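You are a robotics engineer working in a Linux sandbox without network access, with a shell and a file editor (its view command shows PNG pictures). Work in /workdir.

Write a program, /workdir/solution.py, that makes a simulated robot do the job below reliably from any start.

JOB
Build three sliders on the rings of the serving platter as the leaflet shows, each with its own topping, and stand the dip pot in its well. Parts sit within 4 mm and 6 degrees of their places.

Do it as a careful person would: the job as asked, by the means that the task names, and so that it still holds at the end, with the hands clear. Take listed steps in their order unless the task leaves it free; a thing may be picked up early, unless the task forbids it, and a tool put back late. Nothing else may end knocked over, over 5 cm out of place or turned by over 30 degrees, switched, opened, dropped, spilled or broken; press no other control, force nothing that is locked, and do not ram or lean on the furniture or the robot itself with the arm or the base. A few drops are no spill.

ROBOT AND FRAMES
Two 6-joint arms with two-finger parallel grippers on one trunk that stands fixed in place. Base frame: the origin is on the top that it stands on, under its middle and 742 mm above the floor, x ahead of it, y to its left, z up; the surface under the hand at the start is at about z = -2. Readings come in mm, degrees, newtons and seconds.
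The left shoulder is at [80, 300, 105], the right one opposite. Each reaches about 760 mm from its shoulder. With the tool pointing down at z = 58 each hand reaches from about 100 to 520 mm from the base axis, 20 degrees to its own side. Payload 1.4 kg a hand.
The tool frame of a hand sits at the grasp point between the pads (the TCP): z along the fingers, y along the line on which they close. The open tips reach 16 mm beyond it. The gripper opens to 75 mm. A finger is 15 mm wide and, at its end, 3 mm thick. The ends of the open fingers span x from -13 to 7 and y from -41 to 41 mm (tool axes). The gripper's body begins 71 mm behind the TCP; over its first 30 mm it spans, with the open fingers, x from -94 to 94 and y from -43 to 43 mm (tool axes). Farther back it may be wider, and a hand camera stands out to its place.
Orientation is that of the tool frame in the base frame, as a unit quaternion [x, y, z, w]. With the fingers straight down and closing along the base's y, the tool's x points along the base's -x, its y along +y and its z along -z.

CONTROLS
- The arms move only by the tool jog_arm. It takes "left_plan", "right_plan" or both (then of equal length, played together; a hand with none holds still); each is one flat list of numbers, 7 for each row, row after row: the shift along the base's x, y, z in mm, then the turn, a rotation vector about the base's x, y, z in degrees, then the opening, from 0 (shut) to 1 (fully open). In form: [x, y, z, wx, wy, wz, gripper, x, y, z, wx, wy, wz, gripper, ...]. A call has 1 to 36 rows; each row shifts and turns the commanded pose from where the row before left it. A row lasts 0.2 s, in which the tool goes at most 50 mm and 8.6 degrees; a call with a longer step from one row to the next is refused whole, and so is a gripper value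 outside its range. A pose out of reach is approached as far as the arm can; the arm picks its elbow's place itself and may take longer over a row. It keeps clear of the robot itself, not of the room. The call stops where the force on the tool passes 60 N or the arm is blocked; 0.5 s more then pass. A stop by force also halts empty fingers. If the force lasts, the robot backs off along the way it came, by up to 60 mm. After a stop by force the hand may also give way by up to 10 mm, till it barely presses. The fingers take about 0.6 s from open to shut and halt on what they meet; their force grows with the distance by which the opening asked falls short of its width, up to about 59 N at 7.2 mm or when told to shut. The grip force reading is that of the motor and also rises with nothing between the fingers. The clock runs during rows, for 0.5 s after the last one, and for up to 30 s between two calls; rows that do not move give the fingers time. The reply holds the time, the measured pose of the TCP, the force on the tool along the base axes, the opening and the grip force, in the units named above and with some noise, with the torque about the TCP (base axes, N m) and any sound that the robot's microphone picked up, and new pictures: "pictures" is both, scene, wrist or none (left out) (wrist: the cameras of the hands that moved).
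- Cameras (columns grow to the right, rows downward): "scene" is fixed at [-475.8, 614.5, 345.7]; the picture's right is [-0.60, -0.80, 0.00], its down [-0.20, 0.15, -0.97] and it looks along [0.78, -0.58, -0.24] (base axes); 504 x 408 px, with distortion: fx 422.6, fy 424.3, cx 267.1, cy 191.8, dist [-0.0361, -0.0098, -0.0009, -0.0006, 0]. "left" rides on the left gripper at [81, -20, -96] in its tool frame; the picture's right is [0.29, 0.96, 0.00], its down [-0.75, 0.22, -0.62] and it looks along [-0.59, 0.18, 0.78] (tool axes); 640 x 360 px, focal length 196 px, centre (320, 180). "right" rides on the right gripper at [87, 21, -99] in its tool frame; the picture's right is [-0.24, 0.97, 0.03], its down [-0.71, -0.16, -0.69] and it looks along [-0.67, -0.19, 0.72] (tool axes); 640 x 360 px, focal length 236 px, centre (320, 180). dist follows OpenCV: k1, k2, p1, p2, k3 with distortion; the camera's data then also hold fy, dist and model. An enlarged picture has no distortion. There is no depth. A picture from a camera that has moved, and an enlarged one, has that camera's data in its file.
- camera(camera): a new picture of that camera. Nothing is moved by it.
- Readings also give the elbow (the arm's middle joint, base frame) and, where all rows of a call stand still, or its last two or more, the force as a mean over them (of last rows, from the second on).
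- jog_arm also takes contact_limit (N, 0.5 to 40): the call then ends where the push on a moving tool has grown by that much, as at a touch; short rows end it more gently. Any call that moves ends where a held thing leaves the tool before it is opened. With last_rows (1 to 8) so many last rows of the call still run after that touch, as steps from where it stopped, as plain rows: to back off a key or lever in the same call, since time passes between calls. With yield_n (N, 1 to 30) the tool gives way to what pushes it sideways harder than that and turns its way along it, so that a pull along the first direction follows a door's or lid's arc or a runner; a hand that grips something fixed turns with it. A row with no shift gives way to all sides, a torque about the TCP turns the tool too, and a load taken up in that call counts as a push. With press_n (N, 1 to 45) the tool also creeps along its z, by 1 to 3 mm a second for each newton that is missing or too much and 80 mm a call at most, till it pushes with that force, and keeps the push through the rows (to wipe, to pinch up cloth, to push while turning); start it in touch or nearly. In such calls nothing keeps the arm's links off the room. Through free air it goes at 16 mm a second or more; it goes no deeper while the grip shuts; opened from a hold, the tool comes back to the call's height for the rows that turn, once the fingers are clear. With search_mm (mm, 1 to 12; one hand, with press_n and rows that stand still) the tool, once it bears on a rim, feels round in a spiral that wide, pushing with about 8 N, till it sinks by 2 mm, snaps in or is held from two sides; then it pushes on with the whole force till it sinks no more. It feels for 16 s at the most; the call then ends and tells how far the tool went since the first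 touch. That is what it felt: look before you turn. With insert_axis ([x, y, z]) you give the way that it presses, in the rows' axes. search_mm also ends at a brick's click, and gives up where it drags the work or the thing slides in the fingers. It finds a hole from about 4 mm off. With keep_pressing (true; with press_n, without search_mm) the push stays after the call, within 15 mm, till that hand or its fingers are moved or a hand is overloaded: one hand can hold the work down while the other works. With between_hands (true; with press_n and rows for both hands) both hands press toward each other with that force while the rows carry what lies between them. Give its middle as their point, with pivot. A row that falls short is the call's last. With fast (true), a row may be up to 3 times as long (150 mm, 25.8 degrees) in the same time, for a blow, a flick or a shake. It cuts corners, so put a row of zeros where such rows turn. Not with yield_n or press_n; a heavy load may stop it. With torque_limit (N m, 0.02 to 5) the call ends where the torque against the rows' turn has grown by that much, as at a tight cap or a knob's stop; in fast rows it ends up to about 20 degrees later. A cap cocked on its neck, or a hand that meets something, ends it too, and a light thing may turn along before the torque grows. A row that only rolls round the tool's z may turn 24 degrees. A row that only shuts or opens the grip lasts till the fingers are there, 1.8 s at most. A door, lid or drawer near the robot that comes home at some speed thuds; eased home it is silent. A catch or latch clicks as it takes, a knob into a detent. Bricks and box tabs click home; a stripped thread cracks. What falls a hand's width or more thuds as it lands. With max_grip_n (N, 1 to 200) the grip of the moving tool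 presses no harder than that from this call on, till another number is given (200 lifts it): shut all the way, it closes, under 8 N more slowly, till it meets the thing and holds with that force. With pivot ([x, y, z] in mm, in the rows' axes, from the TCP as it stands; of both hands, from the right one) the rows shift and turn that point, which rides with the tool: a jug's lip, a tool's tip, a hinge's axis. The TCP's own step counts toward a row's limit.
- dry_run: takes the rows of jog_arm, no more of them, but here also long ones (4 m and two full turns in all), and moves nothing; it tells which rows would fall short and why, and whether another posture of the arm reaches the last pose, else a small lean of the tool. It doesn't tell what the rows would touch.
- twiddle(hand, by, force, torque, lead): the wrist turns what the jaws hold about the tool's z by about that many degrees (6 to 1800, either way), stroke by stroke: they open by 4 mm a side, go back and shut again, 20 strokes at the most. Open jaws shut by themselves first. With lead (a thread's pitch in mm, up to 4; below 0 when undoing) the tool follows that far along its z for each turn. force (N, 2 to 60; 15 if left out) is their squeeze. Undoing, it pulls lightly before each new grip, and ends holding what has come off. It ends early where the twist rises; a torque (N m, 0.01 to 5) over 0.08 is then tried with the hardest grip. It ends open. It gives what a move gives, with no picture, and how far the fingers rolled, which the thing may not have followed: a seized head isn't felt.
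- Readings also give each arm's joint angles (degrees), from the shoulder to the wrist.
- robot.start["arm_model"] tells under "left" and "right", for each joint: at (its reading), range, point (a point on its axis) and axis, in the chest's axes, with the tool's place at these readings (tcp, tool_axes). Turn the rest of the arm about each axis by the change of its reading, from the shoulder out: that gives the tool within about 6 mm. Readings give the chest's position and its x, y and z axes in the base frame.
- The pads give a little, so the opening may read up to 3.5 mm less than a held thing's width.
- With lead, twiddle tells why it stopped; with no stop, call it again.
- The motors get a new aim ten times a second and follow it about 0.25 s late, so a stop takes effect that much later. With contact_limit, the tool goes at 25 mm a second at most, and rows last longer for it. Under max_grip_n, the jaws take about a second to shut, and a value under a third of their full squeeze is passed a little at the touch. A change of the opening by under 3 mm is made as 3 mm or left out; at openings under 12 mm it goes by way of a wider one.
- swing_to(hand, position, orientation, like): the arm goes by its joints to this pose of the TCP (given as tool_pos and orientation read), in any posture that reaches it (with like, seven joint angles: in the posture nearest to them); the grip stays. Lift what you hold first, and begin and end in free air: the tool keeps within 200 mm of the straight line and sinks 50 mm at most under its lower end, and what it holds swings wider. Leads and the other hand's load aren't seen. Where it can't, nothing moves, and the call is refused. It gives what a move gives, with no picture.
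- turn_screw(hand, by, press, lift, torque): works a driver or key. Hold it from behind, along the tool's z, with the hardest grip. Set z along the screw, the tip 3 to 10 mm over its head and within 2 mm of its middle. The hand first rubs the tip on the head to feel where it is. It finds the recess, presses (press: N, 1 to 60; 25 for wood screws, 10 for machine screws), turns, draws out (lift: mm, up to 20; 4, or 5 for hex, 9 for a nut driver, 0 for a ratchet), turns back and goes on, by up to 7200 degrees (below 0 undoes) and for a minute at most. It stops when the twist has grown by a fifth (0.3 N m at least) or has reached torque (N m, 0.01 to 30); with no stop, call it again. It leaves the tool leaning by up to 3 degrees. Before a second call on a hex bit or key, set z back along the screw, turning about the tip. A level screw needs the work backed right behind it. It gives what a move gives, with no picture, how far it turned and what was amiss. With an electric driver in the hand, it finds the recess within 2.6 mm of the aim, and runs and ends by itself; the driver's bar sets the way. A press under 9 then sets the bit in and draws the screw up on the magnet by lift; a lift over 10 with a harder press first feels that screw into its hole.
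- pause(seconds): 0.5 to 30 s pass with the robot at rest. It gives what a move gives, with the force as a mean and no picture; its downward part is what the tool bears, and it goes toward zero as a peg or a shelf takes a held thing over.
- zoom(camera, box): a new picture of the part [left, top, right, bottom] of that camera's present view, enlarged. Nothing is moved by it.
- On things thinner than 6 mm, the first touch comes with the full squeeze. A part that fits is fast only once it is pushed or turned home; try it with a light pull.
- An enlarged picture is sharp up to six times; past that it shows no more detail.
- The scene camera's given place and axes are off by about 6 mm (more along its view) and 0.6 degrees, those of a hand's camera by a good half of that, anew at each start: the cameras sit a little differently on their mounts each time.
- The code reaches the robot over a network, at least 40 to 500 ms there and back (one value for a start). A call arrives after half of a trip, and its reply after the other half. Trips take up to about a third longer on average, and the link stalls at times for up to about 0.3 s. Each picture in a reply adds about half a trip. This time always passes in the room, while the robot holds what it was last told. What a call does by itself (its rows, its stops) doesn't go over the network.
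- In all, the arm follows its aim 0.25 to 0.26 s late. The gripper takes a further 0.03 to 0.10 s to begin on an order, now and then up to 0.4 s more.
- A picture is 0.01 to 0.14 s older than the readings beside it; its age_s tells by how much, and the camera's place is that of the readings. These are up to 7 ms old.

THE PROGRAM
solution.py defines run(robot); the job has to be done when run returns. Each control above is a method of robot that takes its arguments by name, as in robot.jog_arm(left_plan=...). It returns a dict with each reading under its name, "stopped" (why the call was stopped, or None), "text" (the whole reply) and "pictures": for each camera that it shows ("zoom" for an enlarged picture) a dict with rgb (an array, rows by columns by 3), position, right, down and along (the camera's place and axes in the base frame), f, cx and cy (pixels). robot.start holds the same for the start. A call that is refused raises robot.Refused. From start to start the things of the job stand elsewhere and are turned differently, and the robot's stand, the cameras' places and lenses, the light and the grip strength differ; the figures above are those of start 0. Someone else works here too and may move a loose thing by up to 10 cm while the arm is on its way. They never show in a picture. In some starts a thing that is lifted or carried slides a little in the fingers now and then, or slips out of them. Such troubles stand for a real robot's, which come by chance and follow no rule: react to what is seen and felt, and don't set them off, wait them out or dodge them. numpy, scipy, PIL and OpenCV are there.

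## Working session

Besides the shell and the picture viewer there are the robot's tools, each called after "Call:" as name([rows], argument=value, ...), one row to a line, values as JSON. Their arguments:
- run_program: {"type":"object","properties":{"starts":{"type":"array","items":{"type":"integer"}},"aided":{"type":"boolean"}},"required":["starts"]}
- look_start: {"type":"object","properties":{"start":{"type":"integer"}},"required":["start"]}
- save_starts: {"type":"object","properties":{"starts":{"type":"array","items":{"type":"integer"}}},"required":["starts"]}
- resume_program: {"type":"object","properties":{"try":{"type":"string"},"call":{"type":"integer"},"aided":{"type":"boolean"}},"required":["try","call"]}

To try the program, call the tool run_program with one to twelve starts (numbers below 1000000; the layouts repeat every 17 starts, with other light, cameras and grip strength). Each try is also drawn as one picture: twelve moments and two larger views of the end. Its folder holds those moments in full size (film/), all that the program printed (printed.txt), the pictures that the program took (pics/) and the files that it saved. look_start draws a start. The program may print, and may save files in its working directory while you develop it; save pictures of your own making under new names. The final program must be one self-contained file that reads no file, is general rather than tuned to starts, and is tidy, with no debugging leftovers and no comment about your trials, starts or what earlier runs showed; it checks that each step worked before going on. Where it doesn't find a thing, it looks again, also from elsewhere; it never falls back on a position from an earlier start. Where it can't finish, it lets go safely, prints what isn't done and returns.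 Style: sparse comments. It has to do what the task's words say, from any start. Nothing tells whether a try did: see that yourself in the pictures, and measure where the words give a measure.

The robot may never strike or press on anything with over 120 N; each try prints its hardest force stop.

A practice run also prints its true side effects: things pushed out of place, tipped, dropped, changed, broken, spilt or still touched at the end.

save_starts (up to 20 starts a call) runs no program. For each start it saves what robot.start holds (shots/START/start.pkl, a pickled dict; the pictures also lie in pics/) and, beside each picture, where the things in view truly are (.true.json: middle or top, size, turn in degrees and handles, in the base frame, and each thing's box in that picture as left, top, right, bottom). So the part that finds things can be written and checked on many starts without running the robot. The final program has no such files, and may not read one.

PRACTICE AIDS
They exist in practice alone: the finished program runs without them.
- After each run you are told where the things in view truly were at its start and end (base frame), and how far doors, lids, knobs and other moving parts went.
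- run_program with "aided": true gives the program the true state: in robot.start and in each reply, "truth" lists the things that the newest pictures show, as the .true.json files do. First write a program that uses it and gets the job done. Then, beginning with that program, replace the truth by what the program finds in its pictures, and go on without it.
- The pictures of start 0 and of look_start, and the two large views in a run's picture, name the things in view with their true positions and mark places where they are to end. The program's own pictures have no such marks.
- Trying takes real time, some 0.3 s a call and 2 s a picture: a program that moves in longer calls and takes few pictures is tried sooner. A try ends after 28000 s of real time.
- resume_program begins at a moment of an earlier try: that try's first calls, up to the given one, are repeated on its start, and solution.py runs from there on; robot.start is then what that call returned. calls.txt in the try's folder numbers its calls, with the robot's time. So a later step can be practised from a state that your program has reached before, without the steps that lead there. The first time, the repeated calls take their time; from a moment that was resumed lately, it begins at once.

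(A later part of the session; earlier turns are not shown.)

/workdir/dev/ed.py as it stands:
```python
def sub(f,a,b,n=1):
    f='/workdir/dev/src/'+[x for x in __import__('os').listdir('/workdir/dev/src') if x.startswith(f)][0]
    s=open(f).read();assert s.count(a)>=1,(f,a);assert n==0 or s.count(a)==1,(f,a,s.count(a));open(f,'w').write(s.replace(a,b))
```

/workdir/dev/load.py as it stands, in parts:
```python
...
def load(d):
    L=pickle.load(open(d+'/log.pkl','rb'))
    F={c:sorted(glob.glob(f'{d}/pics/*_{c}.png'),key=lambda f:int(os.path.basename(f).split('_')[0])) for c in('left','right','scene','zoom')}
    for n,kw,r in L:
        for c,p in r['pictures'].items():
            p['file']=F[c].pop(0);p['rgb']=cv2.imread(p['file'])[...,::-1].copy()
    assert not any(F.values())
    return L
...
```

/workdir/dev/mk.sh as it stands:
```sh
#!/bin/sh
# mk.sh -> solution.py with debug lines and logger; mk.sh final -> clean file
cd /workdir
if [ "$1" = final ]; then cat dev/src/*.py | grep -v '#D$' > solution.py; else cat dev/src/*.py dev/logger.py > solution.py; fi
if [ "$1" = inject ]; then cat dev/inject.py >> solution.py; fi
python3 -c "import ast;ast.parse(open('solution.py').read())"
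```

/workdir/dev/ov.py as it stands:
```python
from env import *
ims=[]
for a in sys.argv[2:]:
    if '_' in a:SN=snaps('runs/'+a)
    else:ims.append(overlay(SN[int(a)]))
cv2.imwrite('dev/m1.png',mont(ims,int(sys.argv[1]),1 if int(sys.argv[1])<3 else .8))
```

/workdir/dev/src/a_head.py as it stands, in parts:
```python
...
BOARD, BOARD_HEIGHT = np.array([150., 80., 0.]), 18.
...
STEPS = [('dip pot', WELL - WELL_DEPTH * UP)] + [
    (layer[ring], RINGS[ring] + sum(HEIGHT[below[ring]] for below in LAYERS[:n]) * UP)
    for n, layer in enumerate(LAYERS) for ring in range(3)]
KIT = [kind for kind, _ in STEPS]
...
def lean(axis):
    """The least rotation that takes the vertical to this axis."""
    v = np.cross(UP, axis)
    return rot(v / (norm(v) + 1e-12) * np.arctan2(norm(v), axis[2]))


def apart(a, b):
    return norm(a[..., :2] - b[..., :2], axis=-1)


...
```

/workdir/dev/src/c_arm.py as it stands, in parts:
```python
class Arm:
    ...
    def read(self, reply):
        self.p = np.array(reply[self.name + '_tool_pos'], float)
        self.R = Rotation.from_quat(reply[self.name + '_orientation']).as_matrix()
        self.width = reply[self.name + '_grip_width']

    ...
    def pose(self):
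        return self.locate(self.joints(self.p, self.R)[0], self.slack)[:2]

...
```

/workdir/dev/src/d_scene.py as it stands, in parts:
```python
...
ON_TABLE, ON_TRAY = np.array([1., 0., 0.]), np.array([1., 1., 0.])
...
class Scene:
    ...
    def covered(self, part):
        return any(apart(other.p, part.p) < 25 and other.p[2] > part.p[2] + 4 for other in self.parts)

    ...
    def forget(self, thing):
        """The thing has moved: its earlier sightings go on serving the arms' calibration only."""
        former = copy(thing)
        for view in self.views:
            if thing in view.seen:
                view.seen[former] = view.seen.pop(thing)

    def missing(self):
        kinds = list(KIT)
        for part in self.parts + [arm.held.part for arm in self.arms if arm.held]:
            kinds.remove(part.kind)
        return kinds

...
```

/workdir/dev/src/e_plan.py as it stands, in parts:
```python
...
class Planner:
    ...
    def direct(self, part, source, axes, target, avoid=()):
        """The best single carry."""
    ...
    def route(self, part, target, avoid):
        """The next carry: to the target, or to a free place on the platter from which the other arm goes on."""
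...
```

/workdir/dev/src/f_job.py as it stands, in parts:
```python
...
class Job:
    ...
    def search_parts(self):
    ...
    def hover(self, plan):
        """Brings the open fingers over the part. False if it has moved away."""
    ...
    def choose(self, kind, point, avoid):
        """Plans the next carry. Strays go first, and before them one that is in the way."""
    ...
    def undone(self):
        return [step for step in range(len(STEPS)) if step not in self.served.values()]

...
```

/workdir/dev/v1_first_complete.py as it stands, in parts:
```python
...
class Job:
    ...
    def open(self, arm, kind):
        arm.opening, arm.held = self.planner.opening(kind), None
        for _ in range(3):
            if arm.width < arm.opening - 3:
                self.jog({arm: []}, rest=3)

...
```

```bash
cd /workdir && cat dev/lg.sh; for r in runs/02[0-8]_*; do grep -H -E "left the tool" $r/out.txt 2>/dev/null | cut -c1-120; done | awk -F: '{print $1}' | uniq -c | wc -l; ls -d runs/02[0-8]_* | wc -l; cat dev/ev.py
```

```text
#!/bin/sh
# notable events of runs
for d in "$@"; do echo "== $d"; grep 'PLAN\|placed\|shifted\|moved\|found\|!!\|slid\|not seen\|absent \[.\+\] \[\|platter search\|rest \|inspect.*False\|Stopped\|Error\|stock' $d/out.txt | sed 's/array//g; s/np.float64//g; s/  */ /g' | cut -c1-150 | awk '/^PLAN/{if(n>2||(n>0&&!ok))printf "%s",b; b="";n=0;ok=0; if($0~/None$/&&key==$2$3$4$5$6){printf "%s",last; n=5}; key=$2$3$4$5$6; if($0!~/None$/)n=5} /placed/{ok=1;last=$0"\n"} {b=b $0 "\n";n++} END{if(n>2||!ok)printf "%s",b}'; done
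9
40
import sys,pickle,numpy as np,re,glob
np.set_printoptions(precision=1,suppress=True,linewidth=200)
for d in sys.argv[1:]:
    o=open(d+'/out.txt').read();L=pickle.load(open(d+'/log.pkl','rb'))
    c=lambda w:o.count(w)
    print(d.split('/')[-1],'|',[l for l in o.split('\n') if l[:1] not in(' ','')][-1][:70],'| plans',c('PLAN'),'stock',c('stock'),'moved',c('moved'),'found',c('found '),'shift',c('shifted'),'!!',c('!!'),'notseen',c('not seen'),'t',[r['time'] for _,_,r in L if 'time' in r][-1])
    T=None
    for n,kw,r in L:
        if r['pictures'] and r.get('truth') and any(t['name'].startswith('serv') for t in r['truth']):T=r['truth']
    if not T:continue
    P=[t for t in T if t['name'].startswith('serv')][0];s=P['size'][0]/300;a=np.radians(P['yaw']);R=np.array([[np.cos(a),-np.sin(a)],[np.sin(a),np.cos(a)]])
    G=np.array([[-98,-32],[0,-32],[98,-32],[49,45]])*s;out=[[],[],[],[]]
    for t in sorted([t for t in T if 'centre' in t],key=lambda t:t['centre'][2]):
        if t['name'].split()[-1] in('bun','patty','slice','pot'):
            e=np.linalg.norm((np.array(t['centre'][:2])-P['centre'][:2])@R-G,axis=1)
            if e.min()<30:out[e.argmin()].append(f"{t['name'][:3]} {e.min():.1f}"+(f"/{t['tilt']}°" if t['tilt'] else ''))
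    print('     ',' | '.join(' '.join(x) for x in out))
```

```bash
cd /workdir && for k in "top bun" "bottom bun" tomato patty onion pineapple "dip pot"; do echo -n "$k: "; grep -h "width $k" runs/02[4-8]_*/out.txt | awk '{print $NF}' | sort -n | awk '{a[NR]=$1} END{print NR, a[1],a[2],a[3],a[4],a[5],a[int(NR/4)],a[int(NR/2)],a[NR-1],a[NR]}'; done; sed -n 484,529p runs/028_start214/out.txt | grep -v settle | cut -c1-170
```

```text
top bun: 106 -16.2 -16.0 -16.0 -15.7 -15.4 -9.1 -7.7 -2.5 -2.3
bottom bun: 98 -16.5 -15.7 -15.2 -15.0 -14.2 -10.4 -7.6 -0.1 0.1
tomato: 37 -16.0 -13.9 -13.3 -12.6 -12.2 -9.8 -6.4 -2.2 -2.1
patty: 97 -1.4 -1.3 -1.3 -1.2 -1.2 -0.4 -0.1 0.8 0.8
onion: 34 -1.6 -1.5 -1.5 -1.4 -1.4 -1.1 -0.6 0.1 0.4
pineapple: 32 -1.6 -1.3 -1.3 -1.1 -1.0 -0.8 -0.3 0.3 0.3
dip pot: 31 -2.5 -2.1 -2.0 -1.9 -1.9 -1.7 -1.5 -0.7 -0.5
   width top bun -15.7
   held part not seen 46.2
   held [-1.6  0.  18.6] raw [ 2.9  0.1 -2.4] along 0.8 [-0.  0. -0.] 0.78 46.2
      travel [219.3 -73.6 117.1] [-0.2 -1.3  1.6] 46.2
      travel [177.5 -49.6 115.1] [1.3 1.7 0.8] 46.2
      travel [177.5 -49.6 105. ] [-0.2  0.3  0.2] 46.2
   look 204 ['pla'] absent [] [ 0.6 -0.5 -0. ] 1.0673
   held [-1.6  0.  18.6] raw [ 2.   0.1 -1.6] along 0.9 [ 0.  0. -0.] 1.0 46.2
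   look 206 ['pla'] absent [] [ 0.4 -0.8  0.1] 1.067
   held [-1.6  0.  18.6] raw [ 2.   0.1 -1.5] along 1.1 [ 0.  0. -0.] 1.0 46.2
   look 208 ['pla'] absent [] [-1.2  0.   0.5] 1.0669
   inspect 209 top bun True [1.6 3.9 0.2] [-1.2  0.   0.4]
   placed top bun (array([-0.4,  4.9,  0.1]), array([0.1, 0.1]))
PLAN top bun [-98.7 -31.4  40. ] left [173.2 -44.9  59.1] tilt 0 turn 0 cost 0.0 None
      travel [176.2 -46.5 131. ] [ 0.8 -2.1  0.7] 74.2
      travel [172.6 -43.  129. ] [-2.   1.1  0.3] 74.2
      travel [172.6 -43.  121. ] [-0.7  1.7 -0.3] 74.2
   look 210 ['pla'] absent [] [-0.2  0.7  0.2] 1.0668
   inspect 211 top bun True [-0.5 -0.1 -0. ] [-0.1  0.7  0.2]
   inspect 212 top bun True [-0.1 -0.2  0. ] [0.2 0.3 0.1]
   inspect 213 top bun True [-0.1 -0.2 -0. ] [0.1 0.6 0.1]
   width top bun -14.1
   held [-2.1  0.  19.1] raw [ 0.9 -0.9  0. ] along 0.9 [-0.  0. -0.] 0.98 47.8
   held [-1.4  0.  19.1] raw [ 0.1 -0.  -0. ] along 0.1 [-0. -0. -0.] 0.94 47.8
      travel [171.9 -45.7 104. ] [ 0.4 -0.3 -0.1] 47.8
      travel [171.1 -47.5 106.7] [-0.3  1.1  0.7] 47.8
   look 216 ['pla'] absent [] [ 0.5 -0.1 -0.1] 1.0668
   held [-1.4  0.  19.1] raw [ 0.1 -0.1 -0.2] along -0.1 [-0. -0. -0.] 1.0 47.8
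   look 218 ['pla'] absent [] [0.6 0.4 0. ] 1.0669
   held [-1.4  0.  19.1] raw [ 0.1 -0.  -0. ] along 0.1 [-0.  0. -0.] 0.96 47.8
   look 220 ['pla'] absent [] [-0.3 -0.4  0.2] 1.0668
   inspect 221 top bun True [-0.6 -1.3  0.1] [-0.3 -0.4  0.2]
   placed top bun (array([-0.9, -0.8,  0.1]), array([0. , 0.1]))
```

```bash
cd /workdir && cat > dev/t40.py <<'E'
import sys,pickle,numpy as np,glob,re
for d in sorted(glob.glob('runs/02[5-8]_*')):
    o=open(d+'/out.txt').read().split('\n');arm=None;W={'left':[], 'right':[]}
    for l in o:
        if l.startswith('PLAN'): arm='left' if ' left ' in l else 'right'
        m=re.match(r'\s+width (top bun|bottom bun|tomato) (\S+)',l)
        if m: W[arm].append(m[1][:3][::2]+str(round(-float(m[2]))))
    print(d[5:],' '.join(W['left']),'|',' '.join(W['right']))
E
python3 dev/t40.py; python3 - <<'E'
import pickle
L=pickle.load(open('/workdir/runs/028_start214/log.pkl','rb'))
for i,(n,kw,r) in enumerate(L):
    if 'max_grip_n' in kw:
        a='left' if 'left_plan' in kw else 'right'
        print(i,a,kw['max_grip_n'],L[i-1][2].get(a+'_grip_width'),r[a+'_grip_width'],r[a+'_gripper_force'],r['time'],end=' || ' if 'max_grip_n' in L[i+1][1] else '\n')
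E
```

```text
025_start0 bt9 bt8 bt7 bt7 tm5 tp7 | tm4 tp8 tp9
025_start1 bt3 bt4 tm7 tp4 | bt8 bt5 tp9 tp6
025_start10 bt5 bt6 tp3 tp4 | bt5 tm7 tp8 tp12
025_start11 bt9 bt9 bt6 | tm6 tp9 tp7 tp9
025_start12 bt8 bt8 bt10 tm3 tp7 tp9 | tm3 tp9 tp8 tp9
025_start13 bt8 bt8 tm14 tp7 tp8 tp8 | bt7 tp8 tp6
025_start14 bt8 bt8 bt7 tm11 | tm10 tp7 tp8 tp6
025_start15 bt9 bt3 tm6 tp4 | bt8 tp8 tp9 tp3
025_start16 bt8 bt6 bt9 bt0 bt0 bt0 tp5 | tm6 tp4 tp6
025_start3  | bt5 bt4 bt5
026_start3 tp5 tp6 | bt8 bt6 bt5 tm8 tp5 tp8 tp8 tp5
027_start204 bt5 bt4 bt5 tp4 tp7 | tm3 tp7 tp5
027_start205 bt8 bt8 tm4 tp5 | bt4 tp6 tp7
027_start206 bt12 tp12 | bt13 bt13 tm4 tp9 tp12 tp10
027_start208 bt3 bt4 tm6 | bt4 tp5 tp6 tp8 tp7
027_start209 bt4 bt12 bt11 tp11 | tm4 tp15 tp12
027_start210 bt7 bt8 tm6 tp5 tp7 | bt7 tp8 tp9
027_start211 bt3 bt4 tm4 tp2 | bt4 tp4 tp4
027_start212 bt7 bt11 tm3 tp10 tp8 | bt9 tp8 tp6
028_start213 bt11 bt10 tm6 tm7 tp9 | bt13 tp12 tp11
028_start214 bt15 bt6 tp16 tp14 | bt14 bt13 tm10 tp8
028_start215 bt3 bt4 bt8 tm6 tp5 | tp2 tp3
028_start229 bt10 bt8 tm2 tp7 tp9 | bt10 tp10 tp10
26 right 9.0 67.4 54.2 11.9 58.4 || 27 right 9.0 54.2 54.2 10.9 59.8
55 right 1.5 73.2 54.0 6.4 88.1 || 56 right 1.5 54.0 47.6 2.3 90.0
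85 left 1.5 73.4 52.0 8.0 121.2 || 86 left 1.5 52.0 46.4 2.3 123.1
115 right 1.5 73.6 49.6 7.0 160.6 || 116 right 1.5 49.6 48.4 1.1 162.0
142 left 1.5 73.6 55.0 1.9 187.2 || 143 left 1.5 55.0 55.2 2.4 188.7
169 left 3.0 70.8 59.4 2.5 216.4 || 170 left 3.0 59.4 59.4 2.1 217.8
193 left 3.0 70.4 58.4 6.2 258.8 || 194 left 3.0 58.4 58.4 5.8 260.2
217 left 3.0 71.2 59.6 6.8 304.8 || 218 left 3.0 59.6 59.6 7.0 306.2
252 left 3.0 70.4 59.4 6.2 349.7 || 253 left 3.0 59.4 59.4 6.3 351.2
280 left 3.0 70.4 59.2 5.9 382.1 || 281 left 3.0 59.2 59.2 6.1 383.6
305 right 3.0 71.2 58.8 3.2 431.8 || 306 right 3.0 58.8 58.8 3.4 433.3
330 right 3.0 70.8 58.8 6.5 452.1 || 331 right 3.0 58.8 58.8 6.3 453.5
357 right 1.5 68.0 44.8 3.4 477.5 || 358 right 1.5 44.8 44.6 3.1 478.9
384 right 3.0 69.6 57.8 6.2 508.4 || 385 right 3.0 57.8 57.8 6.1 509.8
408 right 3.0 70.0 57.4 2.9 551.5 || 409 right 3.0 57.4 57.4 2.4 552.9
436 right 3.0 64.2 53.0 5.5 577.7 || 437 right 3.0 53.0 53.0 5.7 579.2
465 right 1.5 74.0 54.2 0.8 610.0 || 466 right 1.5 54.2 54.2 1.1 611.5
506 left 1.5 74.2 49.6 14.1 684.3 || 507 left 1.5 49.6 46.2 1.6 685.7
538 left 1.5 74.2 52.0 2.0 715.6 || 539 left 1.5 52.0 47.8 1.2 717.1
567 right 3.0 63.6 52.8 4.4 748.6 || 568 right 3.0 52.8 52.8 4.2 750.0
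```

```bash
cd /workdir && export OMP_NUM_THREADS=1 && python3 dev/ov.py 2 028_start214 213 215 221 194 && echo ok
```

```text
ok
```

View /workdir/dev/m1.png

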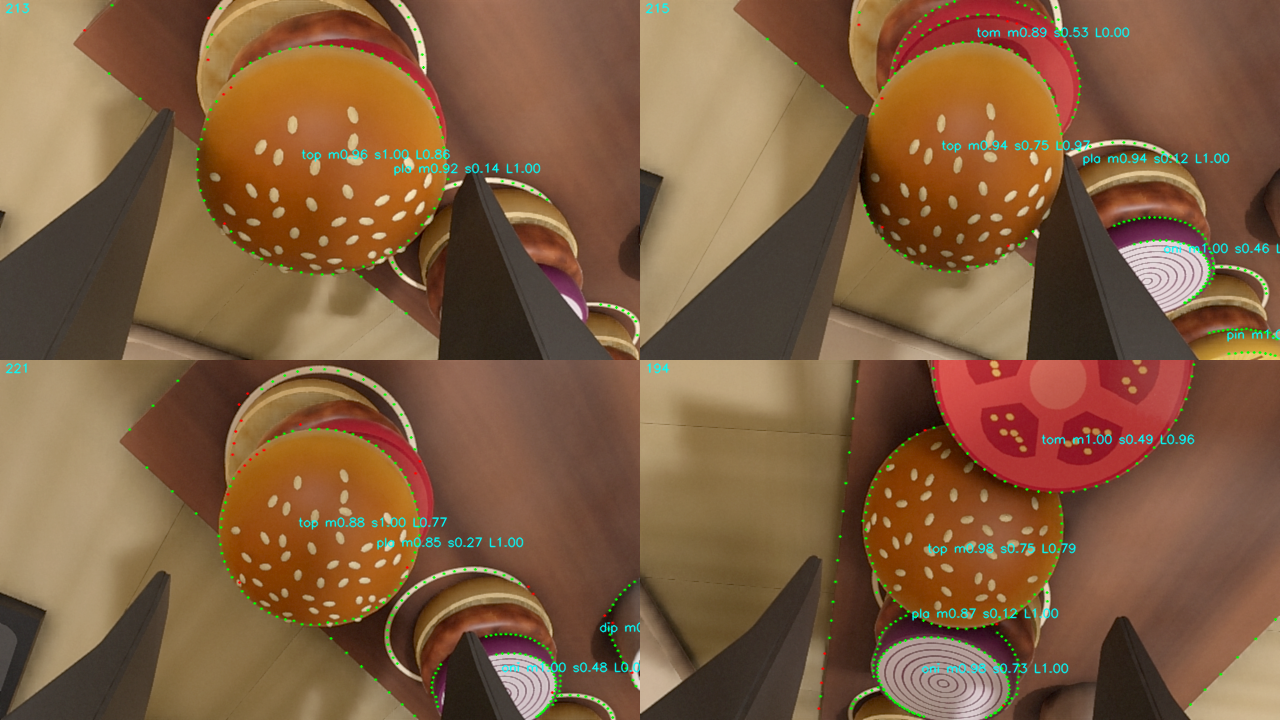

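```bash
cd /workdir && rm -rf dev/src_bak5 && cp -r dev/src dev/src_bak5 && python3 - <<'E'
import sys; sys.path.insert(0,'/workdir/dev')
from ed import sub
sub('d', '''    def top(self, part):
''', '''    def local(self, p):
        return (p - self.platter.p) @ self.platter.R / self.size

    def top(self, part):
''')
sub('d', "return (abs((X - self.platter.p) @ self.platter.R) - self.size * BOARD)[..., :2].max(-1)", "return self.size * (abs(self.local(X)) - BOARD)[..., :2].max(-1)")
sub('d', '''                view.seen[former] = view.seen.pop(thing)
''', '''                view.seen[former] = view.seen.pop(thing)
        return former
''')
sub('e', '''TILTS = (0, 10, 20, 28)
''', '''TILTS = (0, 10, 20, 28)
STOPS = [np.array([x, 45., 0.]) for x in (-112, 116, -65, -25)]
''')
sub('e', '''        for x in (-112, 116, -65, -25):
            stop = np.array([x, 45., 0])
            spot = scene.spot(stop)
            if best.cost > 6 and all(apart(p.p, spot) > 64 * scene.size for p in scene.parts):
                first = self.direct(part, part.p, axes, spot, avoid)
                first.cost += 6 + self.direct(part, spot, np.eye(3), target).cost
                if first.cost < best.cost:
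                    best, first.stop = first, stop
        return best
''', '''        for stop in filter(self.free, STOPS):
            if best.cost > 6:
                first = self.direct(part, part.p, axes, scene.spot(stop), avoid)
                first.cost += 6 + self.direct(part, scene.spot(stop), np.eye(3), target).cost
                if first.cost < best.cost:
                    best, first.stop = first, stop
        return best

    def aside(self, part, avoid):
        """The best carry to a free place: on the platter, or on a tray where a part has lain."""
        scene, best = self.scene, SimpleNamespace(cost=np.inf)
        vacated = [scene.local(former.p) for anchors, *_ in scene.rims for former in anchors]
        for stop in filter(self.free, STOPS + vacated):
            plan = self.direct(part, part.p, lean(part.R[:, 2]), scene.spot(stop), avoid)
            plan.cost += apart(part.p, scene.spot(stop)) / 100
            if plan.cost < best.cost:
                best, plan.stop = plan, stop
        return best

    def free(self, point):
        return all(apart(self.scene.local(part.p), point) > 64 for part in self.scene.parts)
''')
sub('f', "self.active, self.served = self.arms[0], {}", "self.active, self.served, self.doubted = self.arms[0], {}, {}")
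sub('f', '''                # What it may have knocked against is inspected again.
                self.served = {part: step for part, step in self.served.items()
                               if scene.covered(part) or apart(part.p, found.p) > 80}
''', '''                self.doubt([part for part in self.served if apart(part.p, found.p) < 85 and not scene.covered(part)])
''')
sub('f', "-17 < arm.width", "-20 < arm.width")
sub('f', '''    def middles(self, step):
        """What a step's part is to be centred on, in the platter's frame: its ring and the layer below."""
        scene, point = self.scene, STEPS[step][1]
        below = [part for part, served in self.served.items() if served == step - 3 > 0]
        return [point] + [np.r_[((part.p - scene.platter.p) @ scene.platter.R)[:2] / scene.size, point[2]]
                          for part in below]
''', '''    def below(self, step):
        return [part for part, served in self.served.items() if served == step - 3 > 0]

    def doubt(self, parts):
        """These served parts may have been knocked, so their steps are taken up again."""
        for part in parts:
            self.doubted[self.served.pop(part)] = self.scene.forget(part)
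            print('   !! doubt', part.kind, part.p)  #D

    def middles(self, step):
        """What a step's part is to be centred on, in the platter's frame: its ring and the layer below."""
        point = STEPS[step][1]
        return [point] + [np.r_[self.scene.local(part.p)[:2], point[2]] for part in self.below(step)]
''')
sub('f', "return level and all(apart(part.p, spot) < tolerance for spot in spots)", "return part.kind == KIT[step] and level and all(apart(part.p, spot) < tolerance for spot in spots)")
sub('f', '''        """Plans the next carry. Strays go first, and before them one that is in the way."""
        scene, spot = self.scene, self.scene.spot(point)
        loose = [part for part in scene.parts if part.kind == kind and part not in self.served]
        loose = [part for part in loose if apart(part.p, spot) < 62] or loose
        plans = {part: self.planner.route(part, spot, avoid) for part in loose}
        plan = plans[min(plans, key=lambda part: plans[part].cost - 50 * (part.rest is not ON_TRAY))]
''', '''        """Plans the next carry. What is in the way is set aside first, and strays are used before fresh parts."""
        scene, spot = self.scene, self.scene.spot(point)
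        loose = sorted((part for part in scene.parts if part not in self.served), key=lambda part: norm(part.p - spot))
        near = [part for part in loose if apart(part.p, spot) < 62 * scene.size]
        suited = [part for part in near if part.kind == kind][:1] or [part for part in loose if part.kind == kind]
        if others := [part for part in near if part not in suited]:
            plan = self.planner.aside(max(others, key=scene.top), avoid)
        else:
            plans = {part: self.planner.route(part, spot, avoid) for part in suited}
            plan = plans[min(plans, key=lambda part: plans[part].cost - 50 * (part.rest is not ON_TRAY))]
''')
sub('f', '''            if scene.missing():
                self.search_parts()
            plan = self.choose(kind, point, avoid)
            if not self.hover(plan):
                continue
            part = plan.part
''', '''            if scene.missing():
                self.search_parts()
            if self.undone() != undone:
                return
            plan = self.choose(kind, point, avoid)
            if not self.hover(plan):
                continue
            part = plan.part
            # A layer that has been shifted may have taken the one below along.
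            if plan.stop is None and apart(self.doubted.pop(step, part).p, part.p) > 1.8 and self.below(step):
                return self.doubt(self.below(step))
''')
sub('f', "avoid, tolerance = [], 3.4 if kind == 'dip pot' else 2.6\n        for _ in range(10):", "undone, avoid, tolerance = self.undone(), [], 3.4 if kind == 'dip pot' else 2.6\n        for _ in range(12):")
sub('f', "return layer, -sum(apart(", "return layer, step not in self.doubted, -sum(apart(")
E
grep -n "def serve" -A34 dev/src/f_job.py
```

```text
388:    def serve(self, step):
389-        """Brings a part to its place on the platter, again and again until it is seen there."""
390-        scene, kind, point = self.scene, KIT[step], np.mean(self.middles(step), 0)
391-        undone, avoid, tolerance = self.undone(), [], 3.4 if kind == 'dip pot' else 2.6
392-        for _ in range(12):
393-            if scene.missing():
394-                self.search_parts()
395-            if self.undone() != undone:
396-                return
397-            plan = self.choose(kind, point, avoid)
398-            if not self.hover(plan):
399-                continue
400-            part = plan.part
401-            # A layer that has been shifted may have taken the one below along.
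402-            if plan.stop is None and apart(self.doubted.pop(step, part).p, part.p) > 1.8 and self.below(step):
403-                return self.doubt(self.below(step))
404-            if not self.sits(part, step, tolerance - 0.3):
405-                if not self.pick(plan):
406-                    avoid += [(plan.arm, plan.yaw)] * (part in scene.parts)
407-                    continue
408-                part = self.put(plan, point if plan.stop is None else plan.stop)
409-            print('   placed', kind, part and ((part.p - scene.spot(STEPS[step][1])) @ scene.platter.R, scene.sighted(scene.views[-1], scene.views[-1].seen[part])[1][:2, 2] / DEG))  #D
410-            if part and self.sits(part, step, tolerance):
411-                self.served[part] = step
412-                return
413-            if part and plan.stop is None:
414-                tolerance = min(tolerance + 0.25, 3.4)
415-        raise Unfinished(f'the {kind} does not come to lie in its place')
416-
417-    def undone(self):
418-        return [step for step in range(len(STEPS)) if step not in self.served.values()]
419-
420-    def build(self):
421-        scene = self.scene
422-
```

```bash
cd /workdir && cp dev/inject.py dev/inject_old.py && cat > dev/inject.py <<'E'


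# ---- development: provoked faults ----
_rng = np.random.default_rng()
_put, _jog, _S = Job.put, Job.jog, dict(drop=False, drops=0)
def _put2(self, plan, point):
    _S['drop'] = point[2] > 10 and plan.stop is None and plan.part.rest is ON_TRAY and _S['drops'] < 4 and _rng.random() < 0.45
    return _put(self, plan, point)
def _jog2(self, steps, rest=1, **options):
    (arm, rows), = list(steps.items())[:1]
    if _S['drop'] and arm.held and rows and norm(np.sum(rows, 0)[:2]) > 80:
        _S['drop'] = False; _S['drops'] += 1
        left = norm((np.sum(rows, 0) - np.cumsum(rows, 0))[:, :2], axis=1); k = abs(left - _rng.uniform(25, 65)).argmin()
        reply = _jog(self, {arm: rows[:k + 1]}, 1)
        arm.opening = 75.; _jog(self, {arm: []}, 3); arm.opening = 0.; _jog(self, {arm: []}, 16)
        print('   !! INJECT drop at', arm.pose()[0], (arm.pose()[0] - self.scene.platter.p) @ self.scene.platter.R, left[k])
        return {**reply, 'stopped': 'the held thing left the tool'}
    return _jog(self, steps, rest, **options)
Job.put, Job.jog = _put2, _jog2
E
sh dev/mk.sh inject
```

```text
(no output)
```

Call:
run_program(starts=[214,215,213,210], aided=true)

```text
start 214: the program ran to its end; ended at 1158 s after 666 calls; force stops 0; side effects: none; picture: runs/029_start214/film.png
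truly, at the start (base frame, mm): serving platter middle [286.0, -49.0, 2.0], turned -19.0 degrees; bottom bun middle [281.0, 330.0, 5.0], turned -122.0 degrees; fried patty middle [366.0, 334.0, 4.0], turned -92.0 degrees; tomato slice middle [237.0, -369.0, 2.0], turned 149.0 degrees; sesame top bun middle [432.0, 209.0, 11.0], turned 111.0 degrees; bottom bun middle [270.0, 258.0, 5.0], turned 98.0 degrees; fried patty middle [362.0, 252.0, 4.0], turned -42.0 degrees; onion slice middle [229.0, -455.0, 2.0], turned -42.0 degrees; sesame top bun middle [353.0, -370.0, 11.0], turned -89.0 degrees; fried patty middle [359.0, 170.0, 4.0], turned 8.0 degrees; pineapple slice middle [236.0, -291.0, 2.0], turned 8.0 degrees; sesame top bun middle [333.0, -475.0, 11.0], turned 55.0 degrees; dip pot middle [339.0, -296.0, 16.0], turned -48.0 degrees; white tray middle [348.0, 252.0, -2.0], turned -92.0 degrees; cream tray middle [320.0, -377.0, -2.0], turned -92.0 degrees; napkin middle [351.0, 513.0, 18.0], its own corners [[390.0, 557.0, -7.0], [228.0, 536.0, 1.0], [379.0, 442.0, 28.0], [471.0, 463.0, -5.0]], 21% lying open
truly, at the end (base frame, mm): serving platter middle [286.0, -49.0, 2.0], turned -19.0 degrees; bottom bun middle [276.0, -84.0, 20.0], turned 139.0 degrees; fried patty middle [276.0, -83.0, 36.0], turned 81.0 degrees; tomato slice middle [175.0, -49.0, 49.0], turned -115.0 degrees; sesame top bun middle [432.0, 209.0, 11.0], turned 111.0 degrees; bottom bun middle [176.0, -50.0, 20.0], turned 32.0 degrees; fried patty middle [375.0, -115.0, 36.0], turned -43.0 degrees; onion slice middle [277.0, -81.0, 49.0], turned 46.0 degrees; sesame top bun middle [235.0, -59.0, 35.0], turned 173.0 degrees; bottom bun middle [374.0, -116.0, 20.0], turned -117.0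 degrees; fried patty middle [175.0, -49.0, 36.0], turned -92.0 degrees; pineapple slice middle [375.0, -115.0, 49.0], turned 58.0 degrees; sesame top bun middle [333.0, -475.0, 11.0], turned 55.0 degrees; dip pot middle [351.0, -19.0, 24.0], turned -45.0 degrees; cream tray middle [320.0, -377.0, -2.0], turned -92.0 degrees; napkin middle [351.0, 513.0, 18.0], its own corners [[390.0, 557.0, -7.0], [228.0, 536.0, 1.0], [379.0, 442.0, 28.0], [471.0, 463.0, -5.0]], 21% lying open
Stopped: not found again: top bun. Not in place: top bun, top bun, top bun

start 215: the program ran to its end; ended at 1219 s after 818 calls; force stops 0; side effects: none; picture: runs/029_start215/film.png
truly, at the start (base frame, mm): serving platter middle [216.0, 120.0, 7.0], turned -170.0 degrees; bottom bun middle [250.0, 505.0, 10.0], turned -71.0 degrees; fried patty middle [332.0, 509.0, 9.0], turned -89.0 degrees; tomato slice middle [250.0, -224.0, 7.0], turned 125.0 degrees; sesame top bun middle [375.0, -132.0, 15.0], turned -150.0 degrees; bottom bun middle [257.0, 419.0, 10.0], turned -149.0 degrees; fried patty middle [333.0, 428.0, 9.0], turned -39.0 degrees; onion slice middle [282.0, -296.0, 7.0], turned -34.0 degrees; sesame top bun middle [389.0, -201.0, 15.0], turned 6.0 degrees; bottom bun middle [231.0, 357.0, 10.0], turned -92.0 degrees; fried patty middle [334.0, 346.0, 9.0], turned 11.0 degrees; sesame top bun middle [371.0, -295.0, 15.0], turned -40.0 degrees; dip pot middle [448.0, 367.0, 19.0], turned -150.0 degrees; cream tray middle [361.0, -206.0, 4.0], turned -84.0 degrees; white tray middle [319.0, 427.0, 4.0], turned -89.0 degrees; slider platter leaflet middle [608.0, 134.0, 131.0], turned -87.0 degrees
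truly, at the end (base frame, mm): serving platter middle [216.0, 120.0, 7.0], turned -170.0 degrees; bottom bun middle [211.0, 150.0, 23.0], turned -172.0 degrees; fried patty middle [303.0, 166.0, 36.0], turned 157.0 degrees; tomato slice middle [303.0, 166.0, 48.0], turned 153.0 degrees; sesame top bun middle [120.0, 132.0, 66.0], turned -117.0 degrees; bottom bun middle [121.0, 133.0, 23.0], turned 132.0 degrees; fried patty middle [212.0, 150.0, 37.0], turned -147.0 degrees; onion slice middle [211.0, 150.0, 48.0], turned 40.0 degrees; sesame top bun middle [210.0, 148.0, 66.0], turned 60.0 degrees; bottom bun middle [302.0, 165.0, 23.0], turned -162.0 degrees; fried patty middle [120.0, 134.0, 36.0], turned -47.0 degrees; pineapple slice middle [120.0, 134.0, 48.0], turned 69.0 degrees; sesame top bun middle [302.0, 168.0, 65.0], turned 58.0 degrees; dip pot middle [178.0, 70.0, 26.0], turned 139.0 degrees; white tray middle [319.0, 427.0, 4.0], turned -89.0 degrees; cream tray middle [361.0, -206.0, 4.0], turned -84.0 degrees
The platter is complete.

start 213: the program ran to its end; ended at 856 s after 441 calls; force stops 0; side effects: none; picture: runs/029_start213/film.png
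truly, at the start (base frame, mm): serving platter middle [312.0, -80.0, 1.0], turned -157.0 degrees; bottom bun middle [297.0, -393.0, 4.0], turned 36.0 degrees; fried patty middle [358.0, 329.0, 3.0], turned -87.0 degrees; tomato slice middle [241.0, 327.0, 1.0], turned 137.0 degrees; sesame top bun middle [384.0, -320.0, 10.0], turned -126.0 degrees; bottom bun middle [252.0, 244.0, 4.0], turned -12.0 degrees; fried patty middle [363.0, 247.0, 3.0], turned -37.0 degrees; onion slice middle [295.0, -475.0, 1.0], turned -41.0 degrees; sesame top bun middle [458.0, 211.0, 10.0], turned 150.0 degrees; bottom bun middle [271.0, 170.0, 4.0], turned -32.0 degrees; fried patty middle [368.0, 165.0, 3.0], turned 13.0 degrees; pineapple slice middle [298.0, -311.0, 1.0], turned 9.0 degrees; sesame top bun middle [399.0, -462.0, 10.0], turned 16.0 degrees; dip pot middle [410.0, -392.0, 14.0], turned 3.0 degrees; white tray middle [348.0, 246.0, -2.0], turned -87.0 degrees; cream tray middle [385.0, -395.0, -2.0], turned -91.0 degrees
truly, at the end (base frame, mm): serving platter middle [312.0, -80.0, 1.0], turned -157.0 degrees; bottom bun middle [390.0, -10.0, 18.0], turned 92.0 degrees; fried patty middle [299.0, -50.0, 33.0], turned -151.0 degrees; tomato slice middle [390.0, -12.0, 45.0], turned 69.0 degrees; sesame top bun middle [384.0, -320.0, 10.0], turned -126.0 degrees; bottom bun middle [298.0, -50.0, 18.0], turned -72.0 degrees; fried patty middle [209.0, -88.0, 33.0], turned -97.0 degrees; onion slice middle [389.0, -95.0, 15.0], turned -28.0 degrees; sesame top bun middle [458.0, 211.0, 10.0], turned 150.0 degrees; bottom bun middle [208.0, -84.0, 18.0], turned -59.0 degrees; fried patty middle [390.0, -12.0, 33.0], turned 4.0 degrees; pineapple slice middle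 [255.0, -120.0, 34.0], turned 60.0 degrees; sesame top bun middle [399.0, -462.0, 10.0], turned 16.0 degrees; dip pot middle [285.0, -139.0, 22.0], turned 95.0 degrees; napkin middle [331.0, 508.0, 17.0], its own corners [[365.0, 556.0, -7.0], [207.0, 517.0, 0.0], [367.0, 440.0, 28.0], [455.0, 471.0, -6.0]], 21% lying open; cream tray middle [385.0, -395.0, -2.0], turned -91.0 degrees
Stopped: not found again: pineapple. Not in place: onion, pineapple, top bun, top bun, top bun

start 210: the program ran to its end; ended at 1041 s after 565 calls; force stops 0; side effects: none; picture: runs/029_start210/film.png
truly, at the start (base frame, mm): serving platter middle [242.0, 42.0, 5.0], turned -8.0 degrees; bottom bun middle [249.0, 431.0, 8.0], turned 130.0 degrees; fried patty middle [361.0, 443.0, 7.0], turned -88.0 degrees; tomato slice middle [284.0, 350.0, 5.0], turned -59.0 degrees; sesame top bun middle [448.0, 296.0, 14.0], turned 179.0 degrees; bottom bun middle [307.0, -324.0, 8.0], turned 99.0 degrees; fried patty middle [365.0, 361.0, 7.0], turned -38.0 degrees; onion slice middle [307.0, -398.0, 5.0], turned -47.0 degrees; sesame top bun middle [410.0, -330.0, 14.0], turned -55.0 degrees; bottom bun middle [255.0, 278.0, 8.0], turned -147.0 degrees; fried patty middle [368.0, 278.0, 7.0], turned 12.0 degrees; pineapple slice middle [328.0, -235.0, 6.0], turned 3.0 degrees; sesame top bun middle [402.0, -419.0, 14.0], turned 159.0 degrees; dip pot middle [422.0, -256.0, 18.0], turned 32.0 degrees; cream tray middle [405.0, -328.0, 2.0], turned -97.0 degrees; white tray middle [350.0, 360.0, 2.0], turned -88.0 degrees
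truly, at the end (base frame, mm): serving platter middle [242.0, 42.0, 5.0], turned -8.0 degrees; bottom bun middle [236.0, 10.0, 22.0], turned 45.0 degrees; fried patty middle [334.0, -3.0, 37.0], turned -85.0 degrees; tomato slice middle [140.0, 24.0, 49.0], turned -130.0 degrees; sesame top bun middle [448.0, 296.0, 14.0], turned 179.0 degrees; bottom bun middle [140.0, 25.0, 22.0], turned -160.0 degrees; fried patty middle [140.0, 25.0, 37.0], turned -95.0 degrees; onion slice middle [238.0, 10.0, 49.0], turned 33.0 degrees; sesame top bun middle [208.0, -70.0, 11.0], turned 128.0 degrees; bottom bun middle [334.0, -3.0, 22.0], turned 172.0 degrees; fried patty middle [238.0, 10.0, 37.0], turned -41.0 degrees; pineapple slice middle [334.0, -3.0, 49.0], turned 51.0 degrees; sesame top bun middle [402.0, -419.0, 14.0], turned 159.0 degrees; dip pot middle [298.0, 81.0, 26.0], turned 86.0 degrees; white tray middle [350.0, 360.0, 2.0], turned -88.0 degrees; cream tray middle [405.0, -328.0, 2.0], turned -97.0 degrees
Stopped: not found again: top bun. Not in place: top bun, top bun, top bun
```

```bash
cd /workdir && python3 dev/ev.py runs/029_*; sh dev/lg.sh runs/029_* | grep -v "rest \|INJECT.*zzz" | cut -c1-110 | awk '!/^ placed None/' | head -150; python3 - <<'E'
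import pickle
for s in (214,213,210):
    L=pickle.load(open(f'/workdir/runs/029_start{s}/log.pkl','rb'))
    T={}
    for n,kw,r in L[-60:]:
        for t in r.get('truth') or []:
            if t.get('tilt'): T[t['name']]=(t['centre'],t['tilt'])
    print(s,T)
E
```

```text
029_start210 | Stopped: not found again: top bun. Not in place: top bun, top bun, top | plans 22 stock 1 moved 1 found 4 shift 0 !! 10 notseen 1 t 1041.0
      bot 1.5 fri 1.5 tom 1.2 | bot 1.7 fri 0.7 oni 0.7 | bot 0.0 fri 0.0 pin 0.0 | dip 2.2
029_start213 | Stopped: not found again: pineapple. Not in place: onion, pineapple, t | plans 14 stock 4 moved 0 found 3 shift 0 !! 5 notseen 0 t 856.4
      bot 2.5 tom 0.7 | bot 1.7 fri 0.8 | bot 5.1 fri 1.0 | dip 1.4
029_start214 | Stopped: not found again: top bun. Not in place: top bun, top bun, top | plans 25 stock 1 moved 0 found 5 shift 0 !! 9 notseen 0 t 1158.3
      bot 2.8 fri 2.0 tom 2.0 | bot 2.9 fri 2.1 oni 2.1 | bot 0.7 fri 1.3 pin 1.3 | dip 1.6
029_start215 | The platter is complete. | plans 37 stock 1 moved 0 found 9 shift 0 !! 13 notseen 0 t 1218.5
      bot 1.1 fri 2.2 tom 2.2 ses 2.9 | bot 0.6 fri 1.3 oni 0.6 ses 1.6 | bot 0.6 fri 0.9 pin 0.9 ses 1.7 | dip 0.7
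== runs/029_start210
stock [] [-1.7 3.7 1. ] 0.990666516947495
PLAN bottom bun [-98. -32. 0.] right [ 314.3 -321.5 2.6] tilt 0 turn 0 cost 0.1 None
 look 23 ['top', 'pin', 'oni'] absent ['bottom bun'] [0. 0.1 0.1] 0.9902
 moved bottom bun [ 314.4 -321.5 2.5] [ 353.3 -296.5 3.2]
 placed dip pot (([ 0.1, 1.2, -0. ]), ([-0.4, -0.2]))
PLAN bottom bun [-98. -32. 0.] right [ 353.3 -296.5 3.2] tilt 0 turn -30 cost 0.5 None
 slid
 placed bottom bun (([-0.8, 1. , -0. ]), ([0.1, 0. ]))
PLAN bottom bun [ 0. -32. 0.] left [257. 431.2 2. ] tilt 0 turn 0 cost 0.0 None
 slid
 placed bottom bun (([-0.4, -0.4, 0. ]), ([ 0.1, -0.1]))
PLAN patty [-98.5 -31.6 16. ] left [372.8 361.7 1.9] tilt 0 turn -10 cost 0.4 None
 slid
 placed patty (([-1. , 0.4, 0. ]), ([ 0., -0.]))
PLAN patty [ -0.2 -32.2 16. ] left [369.5 444.5 1.8] tilt 0 turn 30 cost 0.4 None
 !! INJECT drop at [275.2 36.6 83.9] [26.2 -2.8 67.9] 39.135130753435156
 placed patty None
 found patty [279.6 33.3 19.7] [0.3 0.2 0.9]
 !! doubt dip pot [304.5 81.8 10. ]
 !! doubt bottom bun [341.7 -2.6 15.9]
 !! doubt bottom bun [245. 11.3 16. ]
PLAN dip pot [49. 45. -6.] left [279.6 33.3 19.7] tilt 0 turn -100 cost 18.1 [-25. 45. 0.]
 held part not seen 55.2
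 slid
 placed dip pot (([-73.8, -1.3, 6. ]), ([-0., -0.]))
 placed dip pot (([-73.8, -1.3, 6. ]), ([-0., -0.]))
PLAN dip pot [49. 45. -6.] left [304.5 81.8 10. ] tilt 0 turn 0 cost 0.0 None
 placed dip pot (([1.3, 1.4, 0. ]), ([0.3, 0. ]))
PLAN tomato [-98.5 -31.8 30. ] left [292.2 352.2 2.4] tilt 0 turn 0 cost 0.3 None
 slid
 placed tomato (([-1.6, 0.1, 0.1]), ([-0.2, 0.2]))
PLAN onion [ -0. -32.1 30. ] right [ 315.9 -397.5 2.4] tilt 0 turn 0 cost 0.0 None
 !! INJECT drop at [288.6 -34. 87.3] [ 48.9 -71.2 71. ] 62.15237966214646
 placed onion None
 found onion [288.7 -30.7 14.7] [-0. -0. 1.]
 !! doubt patty [342.3 -1.3 32.2]
 !! doubt patty [245.6 11.7 32.2]
PLAN patty [ 98.2 -32. 16. ] right [288.7 -30.7 14.7] tilt 20 turn -60 cost 8.9 [116. 45. 0.]
 placed patty (([ 17.5, 75.3, -15.8]), ([ 0.1, -0.1]))
 placed patty (([ 17.5, 75.3, -15.8]), ([ 0.1, -0.1]))
PLAN patty [ 98.2 -32. 16. ] right [342.3 -1.3 32.2] tilt 0 turn -20 cost 0.4 None
 placed patty (([ 0.2, -0.9, 0.1]), ([-0. , 0.1]))
PLAN pineapple [ 98.1 -32.4 30. ] right [ 336.5 -233.9 2.9] tilt 0 turn -20 cost 0.3 None
 !! stopped in row 11 (right hand): the held thing left the tool; the commanded pose is now the measured one [
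 !! INJECT drop at [352.7 -52.3 86.8] [115.3 -79.9 70.3] 48.598414857947745
 placed pineapple None
 found pineapple [ 362.7 -114.9 1.6] [ 0. -0. 1.]
 placed pineapple None
PLAN pineapple [ 98.1 -32.4 30. ] right [ 362.7 -114.9 1.6] tilt 0 turn -20 cost 0.2 None
 placed pineapple (([-0.1, 0.3, 0.1]), ([ 0., -0.]))
PLAN top bun [-98.8 -31.9 40. ] right [ 417.4 -328.7 2.7] tilt 10 turn 0 cost 1.2 None
 !! INJECT drop at [193.9 8.2 107.3] [-50.5 -42.1 90.6] 53.154819195556485
 placed top bun None
Stopped: not found again: top bun. Not in place: top bun, top bun, top bun
== runs/029_start213
stock ['bottom bun'] [-3.2 3.8 1. ] 0.9863188184615385
stock ['bottom bun'] [-2.6 3.9 1. ] 0.9882068382768218
stock ['bottom bun'] [-2.5 3.9 1. ] 0.9893156954542481
stock [] [-2.3 3.9 1. ] 0.9880783208783009
PLAN bottom bun [ 98. -32. 0.] left [265.4 169.4 -1.5] tilt 0 turn 0 cost 0.0 None
 slid
 placed bottom bun (([-0.7, 0.4, 0.1]), ([0.1, 0.2]))
PLAN tomato [-98.4 -32. 30. ] left [236.5 327.2 -1.8] tilt 10 turn 40 cost 1.3 None
 !! stopped in row 11 (left hand): the held thing left the tool; the commanded pose is now the measured one []
 placed tomato None
 found tomato [291.8 295.3 -6.3] [-0. -0. 1.]
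 placed tomato None
PLAN tomato [-98.4 -32. 30. ] left [291.8 295.3 -6.3] tilt 10 turn 0 cost 0.5 None
 placed tomato (([ 0.5, -1.4, 0. ]), ([-0.4, 0.2]))
PLAN onion [ 0.1 -31.6 30. ] right [ 292.1 -474.6 -1.5] tilt 0 turn -10 cost 0.1 None
 !! INJECT drop at [317.9 -85.7 81.3] [-6.7 9.6 69. ] 40.94104891481208
 placed onion None
 found onion [320. -81.9 30.3] [ 0.4 -0.6 0.7]
 !! doubt dip pot [ 280.9 -138.5 6.5]
 !! doubt patty [295.8 -50.8 28.5]
PLAN patty [ 0.4 -31.4 16. ] right [320. -81.9 30.3] tilt 10 turn 60 cost 3.2 [-65. 45. 0.]
 placed patty (([-63.6, 76.4, -15.8]), ([-0.1, -0. ]))
 placed patty (([-63.6, 76.4, -15.8]), ([-0.1, -0. ]))
PLAN patty [ 0.4 -31.4 16. ] right [295.8 -50.8 28.5] tilt 0 turn 0 cost 0.0 None
 placed patty (([0.4, 0.1, 0.1]), ([ 0.1, -0. ]))
PLAN pineapple [ 98.4 -32.3 30. ] right [ 294.2 -310.5 -0.6] tilt 0 turn 0 cost 0.0 None
 !! INJECT drop at [ 224. -108.5 80.3] [88.7 -6.2 67.8] 27.93590619759871
 placed pineapple None
Stopped: not found again: pineapple. Not in place: onion, pineapple, top bun, top bun, top bun
== runs/029_start214
stock [] [-2.6 3.8 1.1] 1.0591594837892018
PLAN bottom bun [ 98. -32. 0.] right [255.7 176.8 -0.7] tilt 20 turn 0 cost 2.0 None
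 slid
 placed bottom bun (([-2.9, -1.7, -0. ]), ([0.1, 0.1]))
 placed bottom bun (([-2.9, -1.7, -0. ]), ([0.1, 0.1]))
PLAN bottom bun [ 98. -32. 0.] right [ 366.6 -117. 15.3] tilt 0 turn 0 cost 0.1 None
 placed bottom bun (([ 1.1, 1. , -0. ]), ([-0., -0.]))
PLAN patty [ 98.5 -31.5 16. ] left [357.9 250. 1.5] tilt 20 turn 0 cost 2.0 None
 !! INJECT drop at [377.2 -83.5 84.3] [101.9 0.1 68.4] 33.02926595199345
 placed patty None
 found patty [380.6 -84.7 30.2] [0.1 0.5 0.8]
 !! doubt dip pot [346.2 -20.4 10.4]
 !! doubt bottom bun [ 369.9 -115.7 16.8]
PLAN bottom bun [ 98. -32. 0.] left [380.6 -84.7 30.2] tilt 10 turn 0 cost 2.1 [-25. 45. 0.]
PLAN bottom bun [ 98. -32. 0.] left [377.7 -85.9 30. ] tilt 10 turn -40 cost 2.7 [-25. 45. 0.]
 slid
 placed bottom bun (([-132.2, 80.1, 0.1]), ([-0.1, 0.1]))
 placed bottom bun (([-132.2, 80.1, 0.1]), ([-0.1, 0.1]))
PLAN bottom bun [ 98. -32. 0.] right [ 369.9 -115.7 16.8] tilt 0 turn -10 cost 0.2 None
 placed bottom bun (([0.4, 0.2, 0.1]), ([ 0., -0.]))
PLAN patty [-97.9 -32.7 16. ] left [360.7 333.2 2.5] tilt 0 turn 40 cost 0.9 None
 !! INJECT drop at [217.6 -22.6 75.3] [-69. 5.7 58.1] 56.61892364575771
 placed patty None
 found patty [216.6 -26.9 25.1] [0.3 0.1 0.9]
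 !! doubt bottom bun [269.4 -84.1 17.3]
 !! doubt bottom bun [171.2 -50.7 17.3]
PLAN bottom bun [-98. -32. 0.] left [216.6 -26.9 25.1] tilt 0 turn 60 cost 2.8 [-112. 45. 0.]
 slid
 placed bottom bun (([-15.5, 81.7, 0.1]), ([-0., -0.]))
 placed bottom bun (([-15.5, 81.7, 0.1]), ([-0., -0.]))
PLAN bottom bun [-98. -32. 0.] left [171.2 -50.7 17.3] tilt 0 turn 0 cost 0.0 None
 placed bottom bun (([ 0.9, -1.5, 0.1]), ([ 0.1, -0.1]))
PLAN pineapple [ 98.1 -31.6 30. ] right [ 232.7 -291.4 2.6] tilt 0 turn -50 cost 1.2 None
 !! INJECT drop at [ 342.4 -172.6 87.3] [ 96.3 -96.6 70. ] 59.603286098070555
 placed pineapple None
 found pineapple [ 345.9 -174. 17.3] [-0.2 -0.3 1. ]
 !! doubt patty [ 370.4 -115.1 34.4]
PLAN patty [ 98.1 -31.9 16. ] right [ 345.9 -174. 17.3] tilt 10 turn 10 cost 2.2 [116. 45. 0.]
 placed patty (([ 19.7, 82.6, -17. ]), ([-0. , 0.1]))
 placed patty (([ 19.7, 82.6, -17. ]), ([-0. , 0.1]))
PLAN patty [ 98.1 -31.9 16. ] right [ 370.4 -115.1 34.4] tilt 0 turn 0 cost 0.0 None
 placed patty (([0.3, 0.4, 0. ]), ([0., 0.]))
PLAN top bun [-98.2 -32.3 40. ] right [ 349.2 -370.3 2.2] tilt 0 turn 0 cost 0.0 None
 !! INJECT drop at [208.5 -68.8 110.1] [-63.7 -40.7 93.1] 41.97769247082152
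 placed top bun None
 found top bun [350.6 -25.1 57.7] [-0.2 0.3 0.9]
 placed top bun None
PLAN top bun [-98.2 -32.3 40. ] left [350.6 -25.1 57.7] tilt 0 turn 0 cost 0.0 None
 inspect 238 top bun False [0. 0. 0.] [ 0.5 -0.4 -0.4]
Stopped: not found again: top bun. Not in place: top bun, top bun, top bun
== runs/029_start215
stock [] [1.7 3.8 0.9] 0.9286139636589141
 placed bottom bun (([-1.3, 3.1, -0. ]), ([-0., 0.]))
PLAN bottom bun [ 98. -32. 0.] left [128.6 133.5 17.3] tilt 0 turn 20 cost 0.4 None
 placed bottom bun (([-0. , 1.3, -0. ]), ([-0., 0.]))
PLAN patty [ -0.2 -32.3 16. ] left [336. 430.9 5.2] tilt 0 turn 0 cost 0.0 None
 !! INJECT drop at [249.6 178.3 71.5] [-37.4 -49.2 53.1] 45.441690474048016
 placed patty None
 found patty [253.9 178.8 27.8] [0.3 0. 1. ]
 !! doubt bottom bun [216.6 153.3 18.2]
 !! doubt bottom bun [307.3 167.5 18.2]
PLAN bottom bun [ 0. -32. 0.] left [253.9 178.8 27.8] tilt 0 turn 40 cost 1.7 [-65. 45. 0.]
 placed bottom bun (([-60. , 72.1, 0. ]), ([0., 0.]))
 placed bottom bun (([-60. , 72.1, 0. ]), ([0., 0.]))
214 {'sesame top bun': ([235.0, -59.0, 35.0], 126)}
213 {'pineapple slice': ([255.0, -120.0, 34.0], 124)}
210 {'sesame top bun': ([208.0, -70.0, 11.0], 165)}
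```

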